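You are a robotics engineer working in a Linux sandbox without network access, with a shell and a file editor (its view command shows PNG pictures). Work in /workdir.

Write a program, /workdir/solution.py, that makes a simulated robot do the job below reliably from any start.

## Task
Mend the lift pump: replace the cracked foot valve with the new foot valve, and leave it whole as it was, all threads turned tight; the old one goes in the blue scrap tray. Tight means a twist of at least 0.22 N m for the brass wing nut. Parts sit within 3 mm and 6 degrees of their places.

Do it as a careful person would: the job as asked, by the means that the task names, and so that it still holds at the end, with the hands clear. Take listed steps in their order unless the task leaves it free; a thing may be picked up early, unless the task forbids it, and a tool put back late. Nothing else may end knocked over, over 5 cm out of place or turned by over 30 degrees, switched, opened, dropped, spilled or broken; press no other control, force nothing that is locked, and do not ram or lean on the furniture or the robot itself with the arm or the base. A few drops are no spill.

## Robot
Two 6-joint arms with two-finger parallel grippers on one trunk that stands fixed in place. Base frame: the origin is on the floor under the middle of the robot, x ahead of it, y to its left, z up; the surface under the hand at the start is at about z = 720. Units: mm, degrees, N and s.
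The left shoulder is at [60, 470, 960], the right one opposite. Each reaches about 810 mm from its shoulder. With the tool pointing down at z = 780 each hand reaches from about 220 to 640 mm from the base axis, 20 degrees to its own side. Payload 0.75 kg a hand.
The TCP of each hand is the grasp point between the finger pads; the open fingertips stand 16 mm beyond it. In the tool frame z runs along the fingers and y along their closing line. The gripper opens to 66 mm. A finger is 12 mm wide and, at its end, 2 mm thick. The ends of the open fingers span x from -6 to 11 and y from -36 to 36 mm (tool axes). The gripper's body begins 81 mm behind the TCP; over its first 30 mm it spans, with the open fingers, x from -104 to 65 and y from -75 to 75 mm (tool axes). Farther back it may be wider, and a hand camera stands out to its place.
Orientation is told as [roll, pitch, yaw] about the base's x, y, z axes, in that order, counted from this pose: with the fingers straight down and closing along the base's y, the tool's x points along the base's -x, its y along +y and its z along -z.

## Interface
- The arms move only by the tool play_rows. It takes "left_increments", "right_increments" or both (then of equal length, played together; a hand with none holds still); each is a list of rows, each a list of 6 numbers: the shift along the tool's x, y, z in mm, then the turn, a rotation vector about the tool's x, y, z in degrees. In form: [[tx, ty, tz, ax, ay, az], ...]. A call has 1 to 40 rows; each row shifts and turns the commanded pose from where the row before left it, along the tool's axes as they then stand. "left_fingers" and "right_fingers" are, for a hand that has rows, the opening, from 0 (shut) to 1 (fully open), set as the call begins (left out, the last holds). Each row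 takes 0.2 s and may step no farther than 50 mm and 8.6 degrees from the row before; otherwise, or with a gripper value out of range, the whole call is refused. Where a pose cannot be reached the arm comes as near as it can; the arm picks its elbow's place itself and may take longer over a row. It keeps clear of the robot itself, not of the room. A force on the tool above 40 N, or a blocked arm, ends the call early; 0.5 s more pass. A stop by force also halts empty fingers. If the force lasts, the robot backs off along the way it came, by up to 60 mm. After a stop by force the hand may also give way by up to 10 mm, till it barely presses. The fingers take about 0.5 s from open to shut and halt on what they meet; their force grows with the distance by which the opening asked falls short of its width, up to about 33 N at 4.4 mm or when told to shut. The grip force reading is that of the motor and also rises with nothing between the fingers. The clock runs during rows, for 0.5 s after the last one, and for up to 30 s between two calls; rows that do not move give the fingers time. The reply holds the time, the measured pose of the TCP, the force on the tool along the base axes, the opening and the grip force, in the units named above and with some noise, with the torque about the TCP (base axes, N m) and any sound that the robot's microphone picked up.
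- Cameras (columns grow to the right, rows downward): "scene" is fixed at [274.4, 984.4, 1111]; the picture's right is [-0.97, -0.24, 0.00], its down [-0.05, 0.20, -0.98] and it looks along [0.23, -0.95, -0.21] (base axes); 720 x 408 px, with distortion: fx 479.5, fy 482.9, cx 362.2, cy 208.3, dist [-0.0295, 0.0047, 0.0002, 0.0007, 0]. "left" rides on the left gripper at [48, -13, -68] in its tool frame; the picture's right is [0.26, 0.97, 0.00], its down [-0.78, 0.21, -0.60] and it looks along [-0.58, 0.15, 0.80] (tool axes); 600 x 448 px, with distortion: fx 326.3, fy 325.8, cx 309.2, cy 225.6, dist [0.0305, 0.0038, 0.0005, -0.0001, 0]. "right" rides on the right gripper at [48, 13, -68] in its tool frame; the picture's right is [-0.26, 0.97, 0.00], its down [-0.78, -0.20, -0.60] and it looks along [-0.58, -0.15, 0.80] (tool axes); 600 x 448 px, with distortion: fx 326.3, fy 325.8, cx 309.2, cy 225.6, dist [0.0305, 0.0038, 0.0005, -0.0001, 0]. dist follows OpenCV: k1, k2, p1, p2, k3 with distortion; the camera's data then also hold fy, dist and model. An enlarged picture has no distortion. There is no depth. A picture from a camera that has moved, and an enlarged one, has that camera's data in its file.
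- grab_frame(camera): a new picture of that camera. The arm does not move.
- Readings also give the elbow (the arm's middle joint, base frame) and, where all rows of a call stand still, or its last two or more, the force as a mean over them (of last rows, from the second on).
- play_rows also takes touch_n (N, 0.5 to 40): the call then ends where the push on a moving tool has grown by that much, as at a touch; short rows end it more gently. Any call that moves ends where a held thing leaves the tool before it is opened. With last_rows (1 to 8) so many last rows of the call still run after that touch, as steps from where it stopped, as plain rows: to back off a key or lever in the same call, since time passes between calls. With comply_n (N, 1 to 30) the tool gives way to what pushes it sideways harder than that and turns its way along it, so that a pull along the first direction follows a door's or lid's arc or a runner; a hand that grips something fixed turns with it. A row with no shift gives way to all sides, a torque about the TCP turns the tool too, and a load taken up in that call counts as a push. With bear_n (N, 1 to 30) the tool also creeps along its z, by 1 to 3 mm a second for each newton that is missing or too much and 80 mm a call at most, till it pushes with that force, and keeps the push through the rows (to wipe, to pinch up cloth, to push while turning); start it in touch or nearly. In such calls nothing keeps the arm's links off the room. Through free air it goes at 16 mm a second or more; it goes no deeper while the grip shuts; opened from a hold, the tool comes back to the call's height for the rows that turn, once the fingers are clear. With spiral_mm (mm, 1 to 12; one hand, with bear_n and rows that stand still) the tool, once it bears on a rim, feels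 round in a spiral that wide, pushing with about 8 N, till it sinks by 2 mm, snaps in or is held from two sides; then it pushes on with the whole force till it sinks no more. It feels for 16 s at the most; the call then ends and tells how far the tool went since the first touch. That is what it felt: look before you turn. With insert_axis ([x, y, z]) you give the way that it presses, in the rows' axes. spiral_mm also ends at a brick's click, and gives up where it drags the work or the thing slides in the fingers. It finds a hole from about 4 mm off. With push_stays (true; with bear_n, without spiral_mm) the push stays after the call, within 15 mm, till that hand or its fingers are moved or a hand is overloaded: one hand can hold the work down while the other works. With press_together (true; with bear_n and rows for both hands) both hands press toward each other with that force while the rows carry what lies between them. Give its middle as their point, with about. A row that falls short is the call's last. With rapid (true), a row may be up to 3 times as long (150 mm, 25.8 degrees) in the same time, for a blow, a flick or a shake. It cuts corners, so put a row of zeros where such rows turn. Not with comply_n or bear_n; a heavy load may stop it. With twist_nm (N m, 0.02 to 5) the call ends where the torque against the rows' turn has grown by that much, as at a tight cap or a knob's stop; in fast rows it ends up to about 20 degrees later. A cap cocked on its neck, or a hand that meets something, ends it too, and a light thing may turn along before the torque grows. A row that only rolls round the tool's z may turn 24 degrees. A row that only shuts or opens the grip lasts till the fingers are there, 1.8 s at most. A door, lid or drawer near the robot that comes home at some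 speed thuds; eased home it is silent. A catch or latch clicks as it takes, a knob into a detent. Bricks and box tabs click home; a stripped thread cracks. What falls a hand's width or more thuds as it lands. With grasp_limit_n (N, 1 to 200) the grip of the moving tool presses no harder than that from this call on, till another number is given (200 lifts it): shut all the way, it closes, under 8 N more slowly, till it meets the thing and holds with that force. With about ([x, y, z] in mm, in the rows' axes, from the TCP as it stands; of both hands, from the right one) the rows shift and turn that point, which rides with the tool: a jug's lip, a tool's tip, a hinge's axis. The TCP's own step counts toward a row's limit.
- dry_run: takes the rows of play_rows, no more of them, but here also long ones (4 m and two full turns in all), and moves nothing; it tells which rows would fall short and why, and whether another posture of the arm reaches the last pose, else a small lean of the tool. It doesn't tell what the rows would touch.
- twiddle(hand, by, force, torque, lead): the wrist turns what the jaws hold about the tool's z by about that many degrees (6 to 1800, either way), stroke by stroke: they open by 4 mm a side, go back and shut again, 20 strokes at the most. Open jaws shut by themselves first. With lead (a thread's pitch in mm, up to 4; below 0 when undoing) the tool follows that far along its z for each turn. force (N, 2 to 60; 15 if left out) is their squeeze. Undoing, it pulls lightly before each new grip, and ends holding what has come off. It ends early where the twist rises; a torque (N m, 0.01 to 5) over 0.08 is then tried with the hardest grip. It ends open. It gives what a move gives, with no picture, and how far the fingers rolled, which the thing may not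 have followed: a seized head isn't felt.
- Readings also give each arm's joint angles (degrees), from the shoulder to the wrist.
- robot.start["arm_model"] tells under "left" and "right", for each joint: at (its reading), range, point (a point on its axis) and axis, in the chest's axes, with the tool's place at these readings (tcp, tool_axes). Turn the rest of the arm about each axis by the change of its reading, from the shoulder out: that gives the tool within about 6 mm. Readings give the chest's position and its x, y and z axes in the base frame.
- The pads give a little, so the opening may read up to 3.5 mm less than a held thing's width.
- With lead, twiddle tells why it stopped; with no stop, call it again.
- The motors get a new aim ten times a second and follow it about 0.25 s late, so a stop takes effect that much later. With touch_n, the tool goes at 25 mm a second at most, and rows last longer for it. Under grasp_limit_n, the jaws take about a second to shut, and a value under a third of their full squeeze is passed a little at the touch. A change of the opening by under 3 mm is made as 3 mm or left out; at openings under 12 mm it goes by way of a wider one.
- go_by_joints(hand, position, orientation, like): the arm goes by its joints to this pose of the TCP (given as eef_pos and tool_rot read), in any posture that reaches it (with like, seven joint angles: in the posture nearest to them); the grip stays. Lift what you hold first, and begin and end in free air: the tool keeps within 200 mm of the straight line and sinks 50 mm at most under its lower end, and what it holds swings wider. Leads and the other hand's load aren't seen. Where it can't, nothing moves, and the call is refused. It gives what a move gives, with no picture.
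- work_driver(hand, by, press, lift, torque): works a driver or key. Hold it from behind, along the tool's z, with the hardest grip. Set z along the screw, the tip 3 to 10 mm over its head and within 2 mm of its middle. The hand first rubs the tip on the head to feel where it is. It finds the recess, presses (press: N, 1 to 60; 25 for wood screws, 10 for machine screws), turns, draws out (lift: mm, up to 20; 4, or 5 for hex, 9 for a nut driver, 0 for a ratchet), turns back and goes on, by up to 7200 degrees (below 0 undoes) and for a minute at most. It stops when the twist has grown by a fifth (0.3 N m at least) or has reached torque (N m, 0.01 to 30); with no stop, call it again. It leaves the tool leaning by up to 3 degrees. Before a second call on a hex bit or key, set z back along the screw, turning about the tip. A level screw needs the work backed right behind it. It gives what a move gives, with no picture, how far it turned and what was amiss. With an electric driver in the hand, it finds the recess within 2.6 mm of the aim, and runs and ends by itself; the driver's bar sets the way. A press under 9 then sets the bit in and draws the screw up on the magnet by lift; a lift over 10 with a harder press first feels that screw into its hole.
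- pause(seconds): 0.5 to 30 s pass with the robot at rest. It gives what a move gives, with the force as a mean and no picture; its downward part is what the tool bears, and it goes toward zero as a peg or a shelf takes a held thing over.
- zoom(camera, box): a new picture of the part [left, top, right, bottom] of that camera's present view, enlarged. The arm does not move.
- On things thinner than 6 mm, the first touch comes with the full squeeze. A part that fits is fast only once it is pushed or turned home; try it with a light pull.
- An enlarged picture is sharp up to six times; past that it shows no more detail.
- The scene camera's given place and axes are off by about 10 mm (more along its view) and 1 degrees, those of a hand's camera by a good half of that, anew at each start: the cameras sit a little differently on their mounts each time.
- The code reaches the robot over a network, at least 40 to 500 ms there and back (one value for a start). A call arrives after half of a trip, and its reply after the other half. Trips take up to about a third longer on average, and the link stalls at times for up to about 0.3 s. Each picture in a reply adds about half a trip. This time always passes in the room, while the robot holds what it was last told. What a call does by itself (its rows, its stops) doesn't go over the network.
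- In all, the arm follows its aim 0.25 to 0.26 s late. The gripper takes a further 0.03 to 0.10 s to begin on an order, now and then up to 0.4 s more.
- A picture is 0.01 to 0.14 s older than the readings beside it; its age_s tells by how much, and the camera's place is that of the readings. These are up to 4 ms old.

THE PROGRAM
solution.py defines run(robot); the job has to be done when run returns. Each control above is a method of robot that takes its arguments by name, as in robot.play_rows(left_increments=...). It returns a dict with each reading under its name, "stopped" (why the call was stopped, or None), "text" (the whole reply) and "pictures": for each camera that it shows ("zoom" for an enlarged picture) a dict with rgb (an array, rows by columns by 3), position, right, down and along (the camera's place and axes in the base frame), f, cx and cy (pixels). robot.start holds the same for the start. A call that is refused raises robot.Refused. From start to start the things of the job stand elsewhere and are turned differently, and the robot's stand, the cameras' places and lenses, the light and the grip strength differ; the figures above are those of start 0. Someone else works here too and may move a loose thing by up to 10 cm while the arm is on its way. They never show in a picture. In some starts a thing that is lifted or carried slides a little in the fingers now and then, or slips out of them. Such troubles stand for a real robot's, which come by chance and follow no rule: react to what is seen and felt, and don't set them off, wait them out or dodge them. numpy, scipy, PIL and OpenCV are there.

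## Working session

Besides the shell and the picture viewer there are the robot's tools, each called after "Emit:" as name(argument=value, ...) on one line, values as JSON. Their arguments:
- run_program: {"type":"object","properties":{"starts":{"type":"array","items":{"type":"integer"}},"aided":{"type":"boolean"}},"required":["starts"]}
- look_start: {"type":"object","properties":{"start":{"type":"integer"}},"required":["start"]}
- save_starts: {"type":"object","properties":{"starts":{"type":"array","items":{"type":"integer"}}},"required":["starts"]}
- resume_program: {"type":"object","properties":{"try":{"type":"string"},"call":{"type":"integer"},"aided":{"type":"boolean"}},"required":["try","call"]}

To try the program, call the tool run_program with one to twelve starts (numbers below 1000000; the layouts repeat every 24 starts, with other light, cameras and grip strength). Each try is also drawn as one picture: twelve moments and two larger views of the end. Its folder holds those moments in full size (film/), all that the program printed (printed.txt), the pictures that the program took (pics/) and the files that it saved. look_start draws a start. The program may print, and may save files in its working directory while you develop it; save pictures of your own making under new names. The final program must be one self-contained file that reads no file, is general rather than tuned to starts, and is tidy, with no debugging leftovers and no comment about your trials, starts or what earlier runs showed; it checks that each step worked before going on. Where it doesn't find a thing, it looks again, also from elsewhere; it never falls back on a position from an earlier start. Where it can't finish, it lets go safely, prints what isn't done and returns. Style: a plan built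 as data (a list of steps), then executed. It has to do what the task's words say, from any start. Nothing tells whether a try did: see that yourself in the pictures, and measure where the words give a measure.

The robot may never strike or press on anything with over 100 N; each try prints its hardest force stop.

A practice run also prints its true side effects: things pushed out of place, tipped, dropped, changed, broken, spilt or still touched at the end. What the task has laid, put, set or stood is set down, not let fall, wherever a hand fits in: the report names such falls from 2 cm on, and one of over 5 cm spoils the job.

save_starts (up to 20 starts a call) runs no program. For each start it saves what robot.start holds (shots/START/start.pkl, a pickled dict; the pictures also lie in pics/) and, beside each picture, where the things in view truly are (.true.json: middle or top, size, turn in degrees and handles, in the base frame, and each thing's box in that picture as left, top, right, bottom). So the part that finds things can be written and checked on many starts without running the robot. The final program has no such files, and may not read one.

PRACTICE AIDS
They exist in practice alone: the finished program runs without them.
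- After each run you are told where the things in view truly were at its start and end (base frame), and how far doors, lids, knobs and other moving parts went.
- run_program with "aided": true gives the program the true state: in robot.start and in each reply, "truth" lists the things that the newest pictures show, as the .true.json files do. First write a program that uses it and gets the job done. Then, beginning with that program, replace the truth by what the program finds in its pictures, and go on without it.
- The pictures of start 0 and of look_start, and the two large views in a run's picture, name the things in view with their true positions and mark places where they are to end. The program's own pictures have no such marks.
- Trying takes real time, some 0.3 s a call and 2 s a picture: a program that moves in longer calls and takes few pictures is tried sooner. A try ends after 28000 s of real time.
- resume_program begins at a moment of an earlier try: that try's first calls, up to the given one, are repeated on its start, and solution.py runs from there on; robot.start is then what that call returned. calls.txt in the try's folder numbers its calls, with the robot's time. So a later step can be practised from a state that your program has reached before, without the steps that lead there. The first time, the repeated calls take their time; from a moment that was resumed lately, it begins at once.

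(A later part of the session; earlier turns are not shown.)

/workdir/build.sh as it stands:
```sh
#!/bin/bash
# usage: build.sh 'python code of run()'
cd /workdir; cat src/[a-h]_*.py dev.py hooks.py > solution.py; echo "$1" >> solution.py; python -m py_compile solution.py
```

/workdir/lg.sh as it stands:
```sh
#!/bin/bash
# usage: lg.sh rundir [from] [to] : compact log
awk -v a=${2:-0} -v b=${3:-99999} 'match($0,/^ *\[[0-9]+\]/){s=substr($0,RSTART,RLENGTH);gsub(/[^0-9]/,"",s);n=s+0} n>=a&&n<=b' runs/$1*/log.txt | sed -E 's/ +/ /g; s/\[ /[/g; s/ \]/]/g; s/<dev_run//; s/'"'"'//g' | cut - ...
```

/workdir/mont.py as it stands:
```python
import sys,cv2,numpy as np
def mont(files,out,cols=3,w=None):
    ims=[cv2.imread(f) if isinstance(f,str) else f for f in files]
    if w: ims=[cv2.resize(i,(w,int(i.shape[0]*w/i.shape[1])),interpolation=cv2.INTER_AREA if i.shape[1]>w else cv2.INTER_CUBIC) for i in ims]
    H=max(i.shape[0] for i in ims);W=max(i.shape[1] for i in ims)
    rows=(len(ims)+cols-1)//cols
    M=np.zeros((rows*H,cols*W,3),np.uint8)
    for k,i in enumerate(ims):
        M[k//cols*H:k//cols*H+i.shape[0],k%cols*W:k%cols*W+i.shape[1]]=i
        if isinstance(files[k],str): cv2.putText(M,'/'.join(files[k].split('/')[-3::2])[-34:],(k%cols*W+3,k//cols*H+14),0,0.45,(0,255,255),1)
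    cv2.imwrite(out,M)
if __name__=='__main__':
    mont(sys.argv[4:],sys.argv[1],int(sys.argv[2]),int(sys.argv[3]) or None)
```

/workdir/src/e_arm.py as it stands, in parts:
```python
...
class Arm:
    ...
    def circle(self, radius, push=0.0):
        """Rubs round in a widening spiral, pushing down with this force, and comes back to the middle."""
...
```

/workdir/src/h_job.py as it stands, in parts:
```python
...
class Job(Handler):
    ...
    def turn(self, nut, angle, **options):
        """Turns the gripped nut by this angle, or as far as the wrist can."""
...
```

```bash
cd /workdir && W=200 ./lg.sh 021 621 690 | grep -v "relax<regrip\|grip<regrip\|roll<regrip\|feel<regrip\|shut_on<regrip\|settle<adj" | cut -c1-170 | head -70; echo ...; W=200 ./lg.sh 021 780 900 | grep  "roll<turn\|truth\|right nut \[\|Trouble" | cut -c1-170 | tail -12; ls runs/021_start0/z*
```

```text
[622] LOOK check_hold [right nut, head, barrel, base] cam [0.03 -0.12 -0.48 -0.07 -0.07 -0.04] {right nut: (85, 61), head: (38, 29), barrel: (75, 72), base: (259, 233)} 0
 right nut [-0.41 -52.57 167.31 -54.89] tilt [0.11 -0.01] hold [-0.7 0.02 19.67] [0.26 1.33]
 head [0.72 2.16 140.35 2.1] tilt [-0.02 0.12]
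 truth brass wing nut [0. -53.] z [167. 194.] yaw -55.0 tilt 1
[623] t=1070 feel<lower<start_nut tips [0.03 -53.95 166.18] yaw 41 q6 67 lean 1.1 lag [0.31 0.26 0.94 0.28 -0.35 -0.03] F [4 0 3] Tz -0.04 w 17.8
[624] t=1072 bear<lower<start_nut tips [-0.19 -53.61 165.78] yaw 41 q6 67 lean 1.2 lag [0.01 0.87 0.91 0.11 -0.03 -0.33] F [5 -4 9] Tz 0.04 w 17.8
[625] t=1074 bear<start_nut tips [-0.35 -53.18 165.63] yaw 41 q6 67 lean 1.3 lag [0. 0.88 0.93 0.15 -0.06 -0.34] F [-11 5 5] Tz -0.01 w 17.8
[626] t=1075 roll<turn<start_nut tips [0.38 -50.52 165.05] yaw -48 q6 -23 lean 1.2 lag [0.25 0.8 0.97 0.27 -0.03 -0.84] F [3 -1 7] Tz 0.08 w 17.5
[627] t=1076 bear<relax<comes_off<start_nut tips [0.16 -50.41 164.92] yaw -48 q6 -23 lean 1.3 lag [0.02 -0.61 0.09 0.15 -0.07 -0.03] F [10 -4 2] Tz 0.0 w 17.5
[628] t=1078 bear<comes_off<start_nut tips [2.14 -51.67 175.81] yaw -48 q6 -23 lean 0.3 lag [0.02 -1.28 -0.45 0.24 -0.15 -0.33] F [0 -1 -5] Tz 0.05 w 17.5
[629] t=1080 feel<comes_off<start_nut tips [0.55 -49.94 197.48] yaw -48 q6 -23 lean 1.4 lag [-0. 0.08 0.16 0.38 -0.32 -0.37] F [-16 8 -3] Tz -0.03 w 17.5
[630] LOOK check_hold [right nut, base] cam [0.52 0.67 -0.21 0.09 -0.04 0.02] {right nut: (100, 61), head: (155, 69), barrel: (0, 0), base: (82, 66)} 0.3s
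 right nut [1.66 -50.11 194.99 -146.9] tilt [-1.09 1.8] hold [-0.79 0.19 18.96] [3.51 0.44]
 truth brass wing nut [1. -50.] z [194. 221.] yaw -147.0 tilt 2
[634] LOOK check_hold [right nut, head, barrel, base] cam [-0.34 -0.68 0.12 -0.12 0.02 -0.05] {right nut: (101, 78), head: (32, 22), barrel: (72, 69), base: (242, 216)} 0
 right nut [-1.51 -52.13 165.7 -54.96] tilt [0.14 -0.58] hold [-0.89 0.22 19.04] [3.89 0.5]
 head [0.67 2. 140.27 1.6] tilt [-0.01 0.1]
 truth brass wing nut [-1. -52.] z [166. 191.] yaw -55.0 tilt 0
[637] LOOK check_hold [right nut, head, barrel, base] cam [-0.02 -0.2 -0.03 -0.04 0.02 0.02] {right nut: (99, 76), head: (37, 29), barrel: (69, 66), base: (232, 202)} 0.3
 right nut [0.5 -52.26 169.14 -55.24] tilt [-0.49 0.16] hold [-0.91 0.27 19.14] [3.92 0.46]
 head [0.59 1.7 140.26 1.39] tilt [-0.02 0.07]
 truth brass wing nut [1. -52.] z [169. 195.] yaw -55.0 tilt 1
[638] t=1098 feel<lower<start_nut tips [1.15 -53.53 165.04] yaw 44 q6 67 lean 3.5 lag [0.35 0.38 1.1 0.25 -0.59 -0.4] F [11 -4 10] Tz 0.08 w 17.5
[639] t=1100 bear<lower<start_nut tips [1.15 -53.42 165.06] yaw 44 q6 67 lean 3.5 lag [0.07 1.27 0.77 -0.06 0.05 0.02] F [-2 0 9] Tz 0.0 w 17.5
[640] LOOK check_hold [right nut, head, barrel, base] cam [-0. -0.11 -0.1 -0.05 0.03 0.03] {right nut: (90, 67), head: (41, 34), barrel: (71, 65), base: (245, 214)} 0.3s
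 right nut [1.48 -52.79 161.83 -56.85] tilt [0.03 1.1] hold [-0.96 0.21 19.24] [2.66 0.63]
 head [0.8 1.81 140.25 1.38] tilt [-0.01 0.1]
 truth brass wing nut [2. -53.] z [162. 188.] yaw -57.0 tilt 2
[644] LOOK check_hold [right nut, head, barrel, base] cam [-0.01 -0.11 0.06 -0.02 -0.01 0.] {right nut: (95, 69), head: (42, 29), barrel: (70, 66), base: (243, 214)} 0.3s
 right nut [-2.56 -51.07 164.08 -54.82] tilt [0.84 -0.22] hold [-0.89 0.35 19.27] [2.34 0.3]
 head [0.14 1.85 140.28 2.21] tilt [-0.05 0.1]
 truth brass wing nut [-2. -51.] z [164. 190.] yaw -55.0 tilt 1
[646] LOOK check_hold [right nut, head, barrel, base] cam [-0.02 -0.1 -0.02 -0.04 -0.01 0.] {right nut: (93, 71), head: (40, 38), barrel: (69, 66), base: (241, 215)} 0.3s
 right nut [-0.2 -52.09 166.64 -55.29] tilt [0.32 -0.15] hold [-0.87 0.25 19.23] [2.38 0.35]
 head [0.59 1.77 140.2 1.55] tilt [-0. 0.11]
 truth brass wing nut [0. -52.] z [167. 193.] yaw -55.0 tilt 1
[647] t=1114 feel<lower<start_nut tips [0.96 -53.55 165.75] yaw 45 q6 69 lean 2.3 lag [0.27 0.38 0.67 0.37 -0.42 -0.48] F [2 -1 3] Tz 0.06 w 17.5
[648] t=1115 bear<lower<start_nut tips [1.2 -53.76 165.06] yaw 45 q6 69 lean 2.3 lag [-0.07 1.04 0.5 -0.02 0.09 -0.21] F [6 -3 9] Tz 0.02 w 17.5
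[649] t=1121 circle<start_nut tips [1.57 -53.41 165.17] yaw 45 q6 69 lean 2.1 lag [0.24 -0.58 0.99 0.16 -0.61 -0.23] F [15 -5 4] Tz -0.08 w 17.5
[650] t=1123 bear<start_nut tips [1.66 -53.33 165.] yaw 45 q6 69 lean 2.0 lag [-0.07 1.15 0.39 0.04 0.1 -0.31] F [9 -4 12] Tz 0.07 w 17.5
[651] t=1124 roll<turn<start_nut tips [1.5 -52.46 165.] yaw 31 q6 55 lean 1.9 lag [-0.04 1.15 0.4 0.16 -0. -0.62] F [-12 5 6] Tz 0.13 w 17.5
[652] t=1125 bear<relax<comes_off<start_nut tips [1.47 -52.36 165.03] yaw 30 q6 54 lean 1.9 lag [-0.05 -0.5 -0.12 0.25 -0.29 -0.08] F [7 -3 0] Tz -0.1 w 17.5
[653] t=1126 bear<comes_off<start_nut tips [6.08 -54.81 179.01] yaw 30 q6 54 lean 2.2 lag [-0.05 -1.11 -0.25 0.47 -0.13 -0.34] F [7 -3 -3] Tz -0.03 w 17.5
[654] t=1128 feel<comes_off<start_nut tips [3.21 -52.95 198.14] yaw 30 q6 55 lean 1.7 lag [-0.05 0.43 -0.42 0.28 0.17 -0.13] F [-17 7 -3] Tz 0.01 w 17.5
[655] LOOK check_hold [right nut, head, barrel, base] cam [0.14 0.64 0.09 0.14 -0.02 0.03] {right nut: (92, 68), head: (71, 37), barrel: (64, 61), base: (220, 202)} 0.2s
 right nut [3.66 -52.21 195.39 -71.61] tilt [0.23 1.61] hold [-0.53 0.25 18.93] [0.56 0.32]
 head [-0.05 0.96 140.16 2.35] tilt [0.01 0.03]
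 truth brass wing nut [4. -52.] z [195. 221.] yaw -71.0 tilt 2
[658] LOOK check_hold [right nut, head, barrel, base] cam [-0.17 -0.15 -0.13 -0.05 0.02 -0.03] {right nut: (88, 63), head: (41, 29), barrel: (64, 62), base: (244, 215)} 0
 right nut [0.28 -52.22 167.66 -55.23] tilt [-0.47 -0.03] hold [-0.59 0.15 18.95] [0.7 0.39]
 head [0.55 2.1 140.32 1.73] tilt [-0.03 0.12]
 truth brass wing nut [0. -52.] z [168. 193.] yaw -55.0 tilt 1
[659] t=1136 feel<lower<start_nut tips [0.3 -53.19 165.42] yaw 47 q6 72 lean 0.3 lag [0.31 0.82 0.25 0.31 0.01 -0.63] F [4 1 6] Tz 0.05 w 17.5
[660] t=1138 bear<lower<start_nut tips [0.44 -52.88 165.13] yaw 47 q6 72 lean 0.2 lag [-0. 1.26 0.56 0.14 0.33 -0.27] F [-9 5 6] Tz -0.01 w 17.1
[661] t=1139 bear<start_nut tips [0.41 -52.86 165.03] yaw 47 q6 72 lean 0.3 lag [0. 1.26 0.61 0.04 0.27 -0.4] F [-8 3 7] Tz -0.03 w 17.1
[662] t=1140 roll<turn<start_nut tips [1.25 -51.39 165.08] yaw 33 q6 57 lean 0.2 lag [0.04 1.27 0.58 0.41 0.34 -1.] F [-9 4 5] Tz 0.07 w 17.1
[663] t=1141 bear<relax<comes_off<start_nut tips [0.47 -50.61 165.17] yaw 32 q6 57 lean 0.4 lag [0.01 -0.06 -0.52 0.29 0.19 -0.1] F [-4 2 -2] Tz -0.04 w 17.1
[664] t=1143 bear<comes_off<start_nut tips [3.31 -51.91 175.55] yaw 32 q6 57 lean 0.7 lag [0.04 -1.15 -0.45 0.28 -0.06 -0.4] F [0 0 -6] Tz -0.02 w 17.1
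[665] t=1144 feel<comes_off<start_nut tips [-0.15 -50.15 194.28] yaw 32 q6 57 lean 0.5 lag [0.05 -0.65 -1.46 0.12 0.87 -0.29] F [1 -1 -5] Tz 0.05 w 17.1
[666] LOOK check_hold [right nut, head, barrel, base] cam [0.14 0.14 0.12 0.03 -0. 0.04] {right nut: (90, 69), head: (61, 38), barrel: (63, 60), base: (233, 208)} 0.2s
 right nut [-0.02 -49.6 191.32 -71.88] tilt [0.59 0.62] hold [-0.31 0.2 18.92] [-0.71 0.7]
 head [-0.03 1.09 140.17 2.5] tilt [0.01 0.04]
 truth brass wing nut [0. -50.] z [191. 217.] yaw -72.0 tilt 1
[670] LOOK check_hold [right nut, barrel, base] cam [0.01 0.37 0.01 0.13 -0. -0.07] {right nut: (88, 64), head: (42, 18), barrel: (68, 66), base: (240, 217)} 0.5s
 right nut [0.69 -52.72 167.73 -55.5] tilt [0.17 0.07] hold [-0.31 0.1 18.81] [-0.69 0.64]
 truth brass wing nut [1. -53.] z [168. 193.] yaw -55.0 tilt 1
[673] LOOK check_hold [right nut, barrel, base] cam [-0.05 0.15 0.19 0.02 -0.01 -0.01] {right nut: (87, 62), head: (43, 19), barrel: (65, 62), base: (244, 219)} 0.5s
 right nut [0.62 -52.23 167.16 -55.11] tilt [-0.15 0.11] hold [-0.3 0.08 18.75] [-0.69 0.58]
 truth brass wing nut [1. -53.] z [167. 193.] yaw -55.0 tilt 1
[674] t=1162 feel<lower<start_nut tips [0.51 -52.23 164.86] yaw 50 q6 75 lean 1.0 lag [0.18 0.88 0.24 0.22 0.04 -0.25] F [-6 4 5] Tz -0.06 w 16.4
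...
 truth brass wing nut [0. -52.] z [169. 194.] yaw -54.0 tilt 1
[826] t=1426 roll<turn<start_nut tips [-0.69 -51.89 161.09] yaw 28 q6 55 lean 3.2 lag [-0.05 1.69 0.05 0.18 0.4 -1.11] F [-5 2 6] Tz 0.14 w 16.8
 right nut [0.03 -51.7 159.2 -82.84] tilt [-0.08 0.1]
 truth brass wing nut [0. -52.] z [160. 185.] yaw -83.0 tilt 0
[836] t=1439 roll<turn<screw_down tips [-0.12 -51.93 163.3] yaw -29 q6 -3 lean 0.3 lag [0. 0. 0. 0. 0. 0.] F [-8 2 0] Tz -0.04 w 17.1 stopped in row 3 (left hand): the to
[837] t=1440 roll<turn<is_tight<screw_down tips [-0.66 -51.81 163.35] yaw -31 q6 -6 lean 0.2 lag [0.03 -0.02 0.04 -0.11 -0.19 -1.79] F [-10 5 1] Tz 0.47 w 17.1
[838] t=1440 roll<turn<is_tight<screw_down tips [-0.68 -51.8 163.25] yaw -34 q6 -9 lean 0.2 lag [0.03 -0.03 0.05 -0.1 -0.19 -2.29] F [-5 0 0] Tz 0.68 w 17.5
[839] t=1441 roll<turn<is_tight<screw_down tips [-0.67 -51.71 163.25] yaw -37 q6 -13 lean 0.2 lag [0.04 -0.03 0.04 -0.1 -0.19 -2.98] F [3 -4 1] Tz 0.96 w 17.5
 right nut [0. -52.17 159.09 -94.56] tilt [-0. -0.03]
 truth brass wing nut [0. -52.] z [160. 185.] yaw -94.0 tilt 0
 raise Trouble(f"the {nut} is tight but not down")
<run_path>.Trouble: the right nut is tight but not down
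runs/021_start0/z0844_seat.png
```

```bash
cd /workdir && python mont.py v/m.png 2 720 runs/021_start0/z*.png runs/021_start0/f0555*.jpg runs/021_start0/f0591*.jpg $(ls runs/021_start0/f0*.jpg | tail -1)
```

```text
(no output)
```

View /workdir/v/m.png

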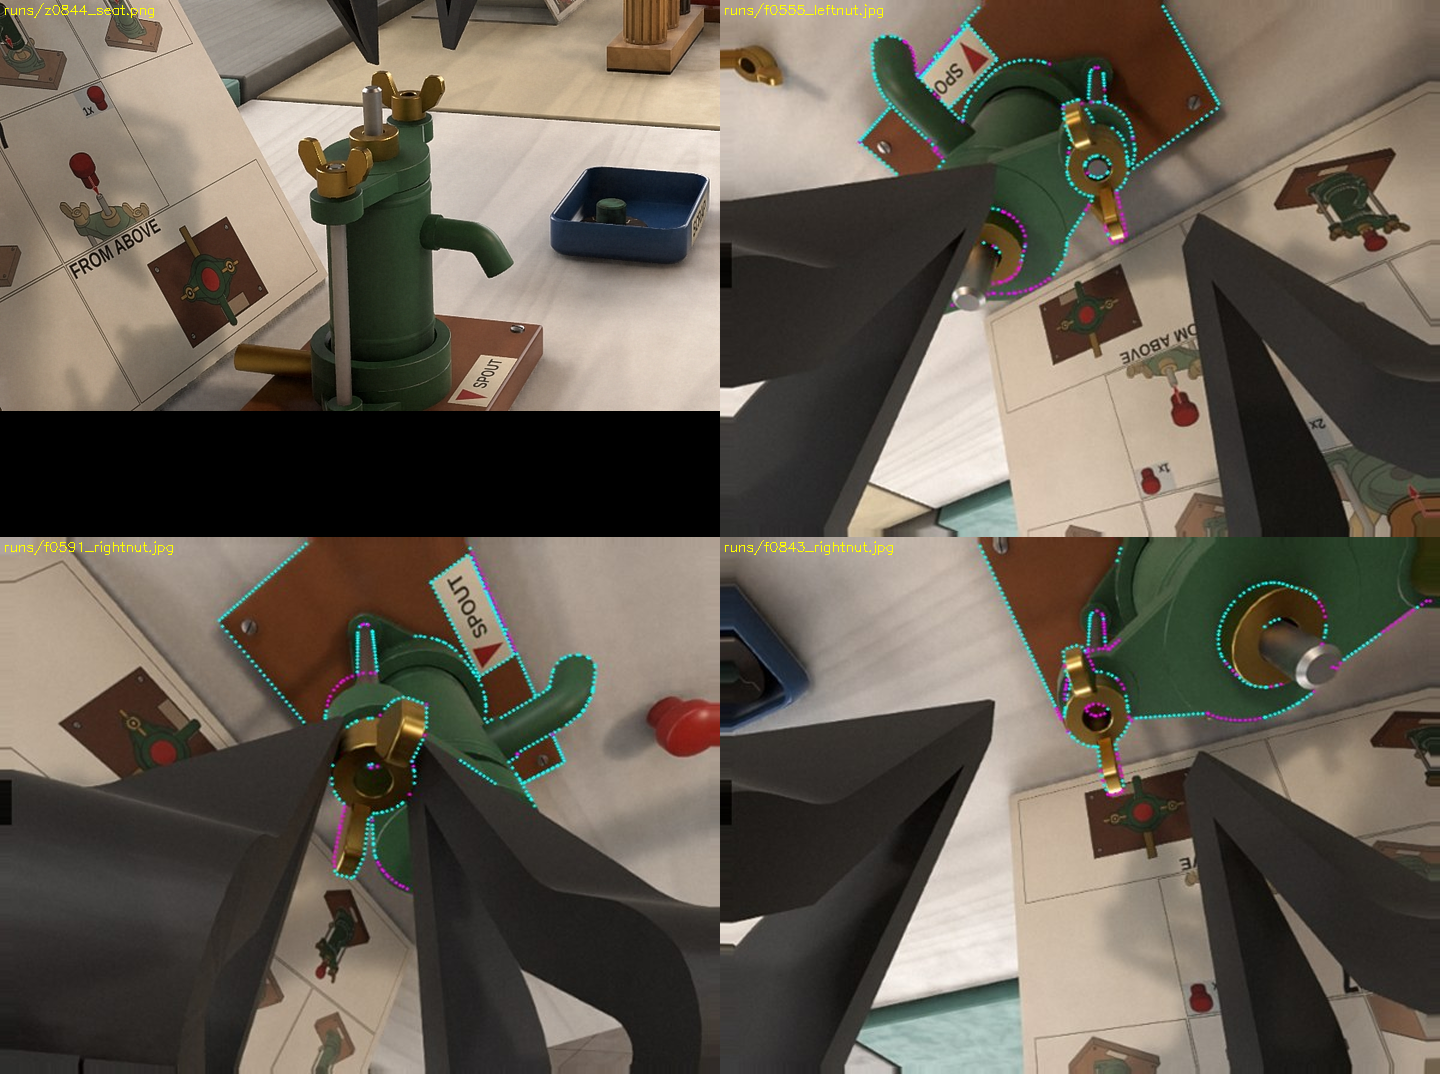

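```bash
cd /workdir
./build.sh 'def run(robot):
    j=restore(robot,"/workdir/runs/021_start0/ck_11.pkl");arm,bench=j.arm,j.bench;nut="right nut"
    j.back_off("left nut");j.sight("left nut")
    j.take(nut);arm.move(raised(arm.tool,25),speed=60);j.check_hold()
    ways = any_way_round(upright(*SEATS[nut][:2, 3], THREAD_TOP))
    start = j.easiest(nut, [T for T in ways if 60 < arm.roll_at(j.tool_for(nut, T)) < 160])
    bench.travel(j.tool_for(nut, raised(start, 25)));j.check_hold(j.anchors());ckpt(j,"h")
    for off in [(0,-2),(2,0),(-1.5,1.5),(0,0),(0,3)]:
        log("=== offset",off)
        j.line_up(nut,shifted(start,(*off,7)),1.2,j.anchors())
        arm.play([arm.aim]*2,bear_n=6,spiral_mm=4);log("   nut",bench.where(nut)[:3,3])
        j.check_hold(j.anchors())
        arm.play([arm.aim]*2)
        arm.aim=arm.q.copy()+arm.offset(arm.q)
        arm.feel(raised(arm.tool,15))
'
```

```text
(no output)
```

Emit:
resume_program(try="021_start0", call=426, aided=true)

```text
start 0: the program crashed; ended at 878 s after 52 calls; force stops 0; side effects: lift nut1 is still touched; picture: runs/022_start0/film.png
truly, at the start (base frame, mm): new foot valve middle [396.0, 290.0, 732.0], turned -60.0 degrees; pump barrel middle [532.0, 280.0, 810.0], turned -90.0 degrees; pump plunger middle [555.0, 280.0, 844.0], turned -90.0 degrees; pump head middle [555.0, 280.0, 872.0], turned -90.0 degrees; brass wing nut middle [555.0, 332.0, 884.0], turned -90.0 degrees; brass wing nut middle [555.0, 228.0, 884.0], turned -90.0 degrees; red pump knob middle [555.0, 280.0, 913.0], turned -90.0 degrees; brass bush middle [375.0, -546.0, 731.0], turned -90.0 degrees; brass bush middle [445.0, -540.0, 731.0], turned -90.0 degrees; pale roller middle [570.0,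 -547.0, 793.0], turned -90.0 degrees; brass bush middle [375.0, -614.0, 731.0], turned -90.0 degrees; brass bush middle [445.0, -608.0, 731.0], turned -90.0 degrees; pale roller middle [570.0, -625.0, 793.0], turned -90.0 degrees; brass bush middle [445.0, -676.0, 731.0], turned -90.0 degrees; brass bush middle [375.0, -682.0, 731.0], turned -90.0 degrees; roller holder middle [570.0, -625.0, 734.0], turned -90.0 degrees
truly, at the end (base frame, mm): pump barrel middle [531.0, 279.0, 810.0], turned -90.0 degrees; pump plunger middle [554.0, 279.0, 845.0], turned -90.0 degrees; pump head middle [554.0, 279.0, 872.0], turned -90.0 degrees; brass wing nut middle [555.0, 332.0, 892.0], turned -150.0 degrees; brass wing nut middle [552.0, 240.0, 896.0], turned -127.0 degrees; red pump knob middle [417.0, 397.0, 738.0], turned -90.0 degrees; cracked foot valve middle [493.0, -24.0, 736.0], turned -107.0 degrees; leaflet middle [775.0, 307.0, 853.0], turned -95.0 degrees; brass bush middle [375.0, -546.0, 731.0], turned -90.0 degrees; brass bush middle [445.0, -540.0, 731.0], turned -90.0 degrees; pale roller middle [570.0, -547.0, 793.0], turned -90.0 degrees; blue scrap tray middle [480.0, -40.0, 734.0], turned -90.0 degrees; brass bush middle [375.0, -614.0, 731.0], turned -90.0 degrees; brass bush middle [445.0, -608.0, 731.0], turned -90.0 degrees; pale roller middle [570.0, -625.0, 793.0], turned -90.0 degrees; brass bush middle [445.0, -676.0, 731.0], turned -90.0 degrees
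Traceback (most recent call last):
  File "solution.py", line 1640, in run
    j.line_up(nut,shifted(start,(*off,7)),1.2,j.anchors())
    ~~~~~~~~~^^^^^^^^^^^^^^^^^^^^^^^^^^^^^^^^^^^^^^^^^^^^^
  File "solution.py", line 1183, in line_up
    self.check_hold(others)
    ~~~~~~~~~~~~~~~^^^^^^^^
  File "solution.py", line 1131, in check_hold
    raise Trouble(f"the {name} is not in the fingers as it should be")
<run_path>.Trouble: the right nut is not in the fingers as it should be
```

```bash
cd /workdir && W=420 ./lg.sh 022 440 | grep -v "^ head\|settle<adj" | sed 's/lag \[[^]]*\]//; s/cam \[[^]]*\]//' | head -70
```

```text
[440] t=769 move tips [-134.62 -113.67 26.63] yaw -148 q6 -109 lean 0.8  F [4 -4 -6] Tz 0.03 w 17.8
[441] LOOK check_hold [right nut]  {right nut: (95, 65), base: (0, 0)} 0.1s
 right nut [-136. -114.53 21.97 121.22] tilt [1.54 -0.09] hold [-1.63 0.08 20.66] [1.45 0.06]
 truth brass wing nut [-134. -114.] z [22. 47.] yaw 121.0 tilt 0
[443] t=779 move<travel tips [-0.57 -55.31 189.24] yaw 35 q6 60 lean 1.8  F [-16 8 -2] Tz -0.06 w 17.8
[444] LOOK check_hold [right nut, head, barrel, base]  {right nut: (91, 67), head: (50, 50), barrel: (65, 62), base: (240, 216)} 0.2s
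 right nut [0.82 -53.91 184.28 -55.44] tilt [0.26 0.12] hold [-1.66 0.21 20.87] [1.63 -0.1]
 truth brass wing nut [1. -55.] z [184. 210.] yaw -55.0 tilt 1
CKPT h call 444
=== offset (0, -2)
[445] LOOK check_hold [right nut, head, barrel, base]  {right nut: (91, 71), head: (49, 48), barrel: (68, 65), base: (239, 217)} 0.3s
 right nut [0.93 -53.72 184.28 -55.4] tilt [0.43 0.07] hold [-1.65 0.29 20.88] [1.58 -0.23]
 truth brass wing nut [1. -55.] z [184. 210.] yaw -55.0 tilt 1
[449] LOOK check_hold [right nut, head, barrel, base]  {right nut: (84, 68), head: (47, 47), barrel: (74, 69), base: (255, 231)} 0.3s
 right nut [1.04 -53.2 166.08 -54.93] tilt [0.12 0.05] hold [-1.57 0.34 20.78] [1.55 -0.27]
 truth brass wing nut [1. -55.] z [166. 192.] yaw -55.0 tilt 1
[451] LOOK check_hold [right nut, head, barrel, base]  {right nut: (85, 68), head: (48, 48), barrel: (72, 71), base: (257, 237)} 0.3s
 right nut [0.12 -53.67 167.21 -54.75] tilt [-0.03 -0.16] hold [-1.55 0.36 20.73] [1.55 -0.41]
 truth brass wing nut [0. -55.] z [167. 193.] yaw -55.0 tilt 1
 [452] play_rows: the left tool went since the first touch: [-0.7, 2.5, -4.3]
[452] t=810 _run_code<_run_module_as_main tips [-1.23 -52.35 163.57] yaw 35 q6 60 lean 1.7  F [13 -6 10] Tz -0.01 w 17.8
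 nut [-0.15 -51.3 158.81]
[453] LOOK check_hold [right nut, head, barrel, base]  {right nut: (85, 64), head: (51, 50), barrel: (79, 76), base: (273, 253)} 0.3s
 right nut [0.91 -50.68 159.24 -56.94] tilt [-0.81 0.48] hold [-2.91 0.43 20.32] [1.15 -0.66]
 truth brass wing nut [0. -52.] z [159. 184.] yaw -57.0 tilt 0
[454] t=812 _run_code<_run_module_as_main tips [-1.33 -52.68 163.52] yaw 35 q6 60 lean 1.7  F [12 -4 10] Tz 0.02 w 17.8
[455] t=814 feel tips [-4.02 -54.29 163.94] yaw 35 q6 59 lean 1.5  F [-7 4 -15] Tz 0.06 w 16.4
=== offset (2, 0)
[456] LOOK check_hold [head, barrel, base]  {right nut: (79, 28), head: (42, 39), barrel: (79, 76), base: (276, 260)} 0.5s
 truth brass wing nut [0. -52.] z [159. 184.] yaw -74.0 tilt 0
[457] LOOK check_hold [right nut, head, barrel, base]  {right nut: (79, 61), head: (42, 39), barrel: (79, 76), base: (272, 257)} 0.3s
 right nut [0.34 -50.77 159.74 -73.77] tilt [-0.08 0.4] hold [-5.16 0.43 19.81] [1.05 -0.52]
 truth brass wing nut [0. -52.] z [159. 184.] yaw -74.0 tilt 0
[461] LOOK check_hold [right nut, head, barrel, base]  {right nut: (74, 63), head: (52, 51), barrel: (55, 54), base: (220, 192)} 0.3s
 right nut [-0.16 -50.86 159.94 -58.45] tilt [0.8 -0.39] hold [-5.68 0.35 23.36] [0.93 -0.43]
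 truth brass wing nut [0. -52.] z [159. 184.] yaw -59.0 tilt 0
[465] LOOK check_hold [right nut, head, barrel, base]  {right nut: (81, 64), head: (54, 51), barrel: (55, 52), base: (223, 198)} 0.3s
 right nut [2.31 -51.1 164.64 -54.83] tilt [-0.74 -0.97] hold [-6.39 0.49 24.11] [2.19 -0.31]
 truth brass wing nut [2. -53.] z [165. 190.] yaw -55.0 tilt 1
 [466] play_rows: the left tool went since the first touch: [-2.0, 0.4, -3.9] | stopped in row 2 (left hand): it sank and bears again, or is held from two sides; the commanded pose is now the measured one
[466] t=844 _run_code<_run_module_as_main tips [-2.75 -56.15 166.91] yaw 57 q6 82 lean 1.0  F [9 -3 5] Tz -0.03 w 16.4 stopped in row 2 (left hand): it sank and bears again, or is held from two sides; the commanded pose is now the measured one
 nut [0.27 -50.64 158.69]
[467] LOOK check_hold [right nut, head, barrel, base]  {right nut: (79, 71), head: (53, 50), barrel: (54, 53), base: (230, 203)} 0.3s
 right nut [0.09 -50.6 158.95 -54.79] tilt [-0.04 -0.79] hold [-6.4 0.52 23.86] [1.67 -0.22]
 truth brass wing nut [0. -52.] z [159. 184.] yaw -54.0 tilt 0
[468] t=846 _run_code<_run_module_as_main tips [-2.9 -56.13 166.92] yaw 57 q6 82 lean 1.0  F [8 -4 4] Tz -0.02 w 16.4
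[469] t=848 feel tips [-3.29 -56.09 177.71] yaw 57 q6 82 lean 1.1  F [1 0 -5] Tz -0.02 w 16.4
=== offset (-1.5, 1.5)
[470] LOOK check_hold [right nut, head, barrel, base]  {right nut: (82, 68), head: (66, 61), barrel: (55, 53), base: (216, 191)} 0.3s
 right nut [-0.24 -50.36 169.58 -54.78] tilt [-0.08 -0.87] hold [-6.54 0.49 24.05] [1.77 0.08]
 truth brass wing nut [0. -52.] z [170. 195.] yaw -54.0 tilt 0
[474] LOOK check_hold [right nut, head, barrel, base]  {right nut: (82, 72), head: (61, 57), barrel: (49, 48), base: (196, 171)} 0.3s
 right nut [-2.38 -50.52 166.87 -54.96] tilt [-0.16 -0.] hold [-6.51 0.44 24.06] [1.71 0.15]
 truth brass wing nut [-2. -52.] z [167. 192.] yaw -54.0 tilt 1
 [475] play_rows: the left tool went since the first touch: [-0.8, -0.3, -2.1]
[475] t=875 _run_code<_run_module_as_main tips [-4.09 -56.71 165.16] yaw 55 q6 79 lean 2.9  F [26 -12 5] Tz -0.17 w 16.1
 nut [-0.56 -51.56 156.88]
[476] LOOK check_hold [right nut, head, barrel, base]  {right nut: (79, 58), head: (54, 54), barrel: (55, 53), base: (223, 197)} 0.3s
 right nut [0.48 -50.43 158.21 -52.62] tilt [-1.95 0.07] hold [-8.2 0.51 22.46] [3.01 -0.66]
 truth brass wing nut [0. -52.] z [159. 184.] yaw -52.0 tilt 0
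[477] t=877 _run_code<_run_module_as_main tips [-3.94 -57.18 164.97] yaw 55 q6 79 lean 2.9  F [27 -13 6] Tz -0.2 w 16.1
[478] t=878 feel tips [-13.76 -53.66 170.91] yaw 54 q6 79 lean 2.3  F [12 -5 -2] Tz 0.0 w 3.8
=== offset (0, 0)
```

```bash
cd /workdir && ls && wc -l src/* && cat build.sh lg.sh
```

```text
__pycache__
base.py
build.sh
cams0.pkl
dev.py
dimfit.py
dims.py
e1.py
hooks.py
kin.py
lg.sh
lib.py
model.py
mont.py
old_arm.py
old_work.py
pics
plot.py
runs
shots
solution.py
src
start0
t1.py
t10.py
t11.py
t12.py
t2.py
t3.py
t4.py
t5.py
t6.py
t7.py
t8.py
t9.py
tab.py
v
vis.py
x1.py
x2.py
x3.py
x4.py
x5.py
x6.py
  175 src/a_geom.py
   94 src/b_model.py
  163 src/c_view.py
   78 src/d_find.py
  283 src/e_arm.py
  149 src/f_bench.py
  252 src/g_hand.py
  320 src/h_job.py
 1514 total
#!/bin/bash
# usage: build.sh 'python code of run()'
cd /workdir; cat src/[a-h]_*.py dev.py hooks.py > solution.py; echo "$1" >> solution.py; python -m py_compile solution.py
#!/bin/bash
# usage: lg.sh rundir [from] [to] : compact log
awk -v a=${2:-0} -v b=${3:-99999} 'match($0,/^ *\[[0-9]+\]/){s=substr($0,RSTART,RLENGTH);gsub(/[^0-9]/,"",s);n=s+0} n>=a&&n<=b' runs/$1*/log.txt | sed -E 's/ +/ /g; s/\[ /[/g; s/ \]/]/g; s/<dev_run//; s/'"'"'//g' | cut -c1-${W:-200}
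```

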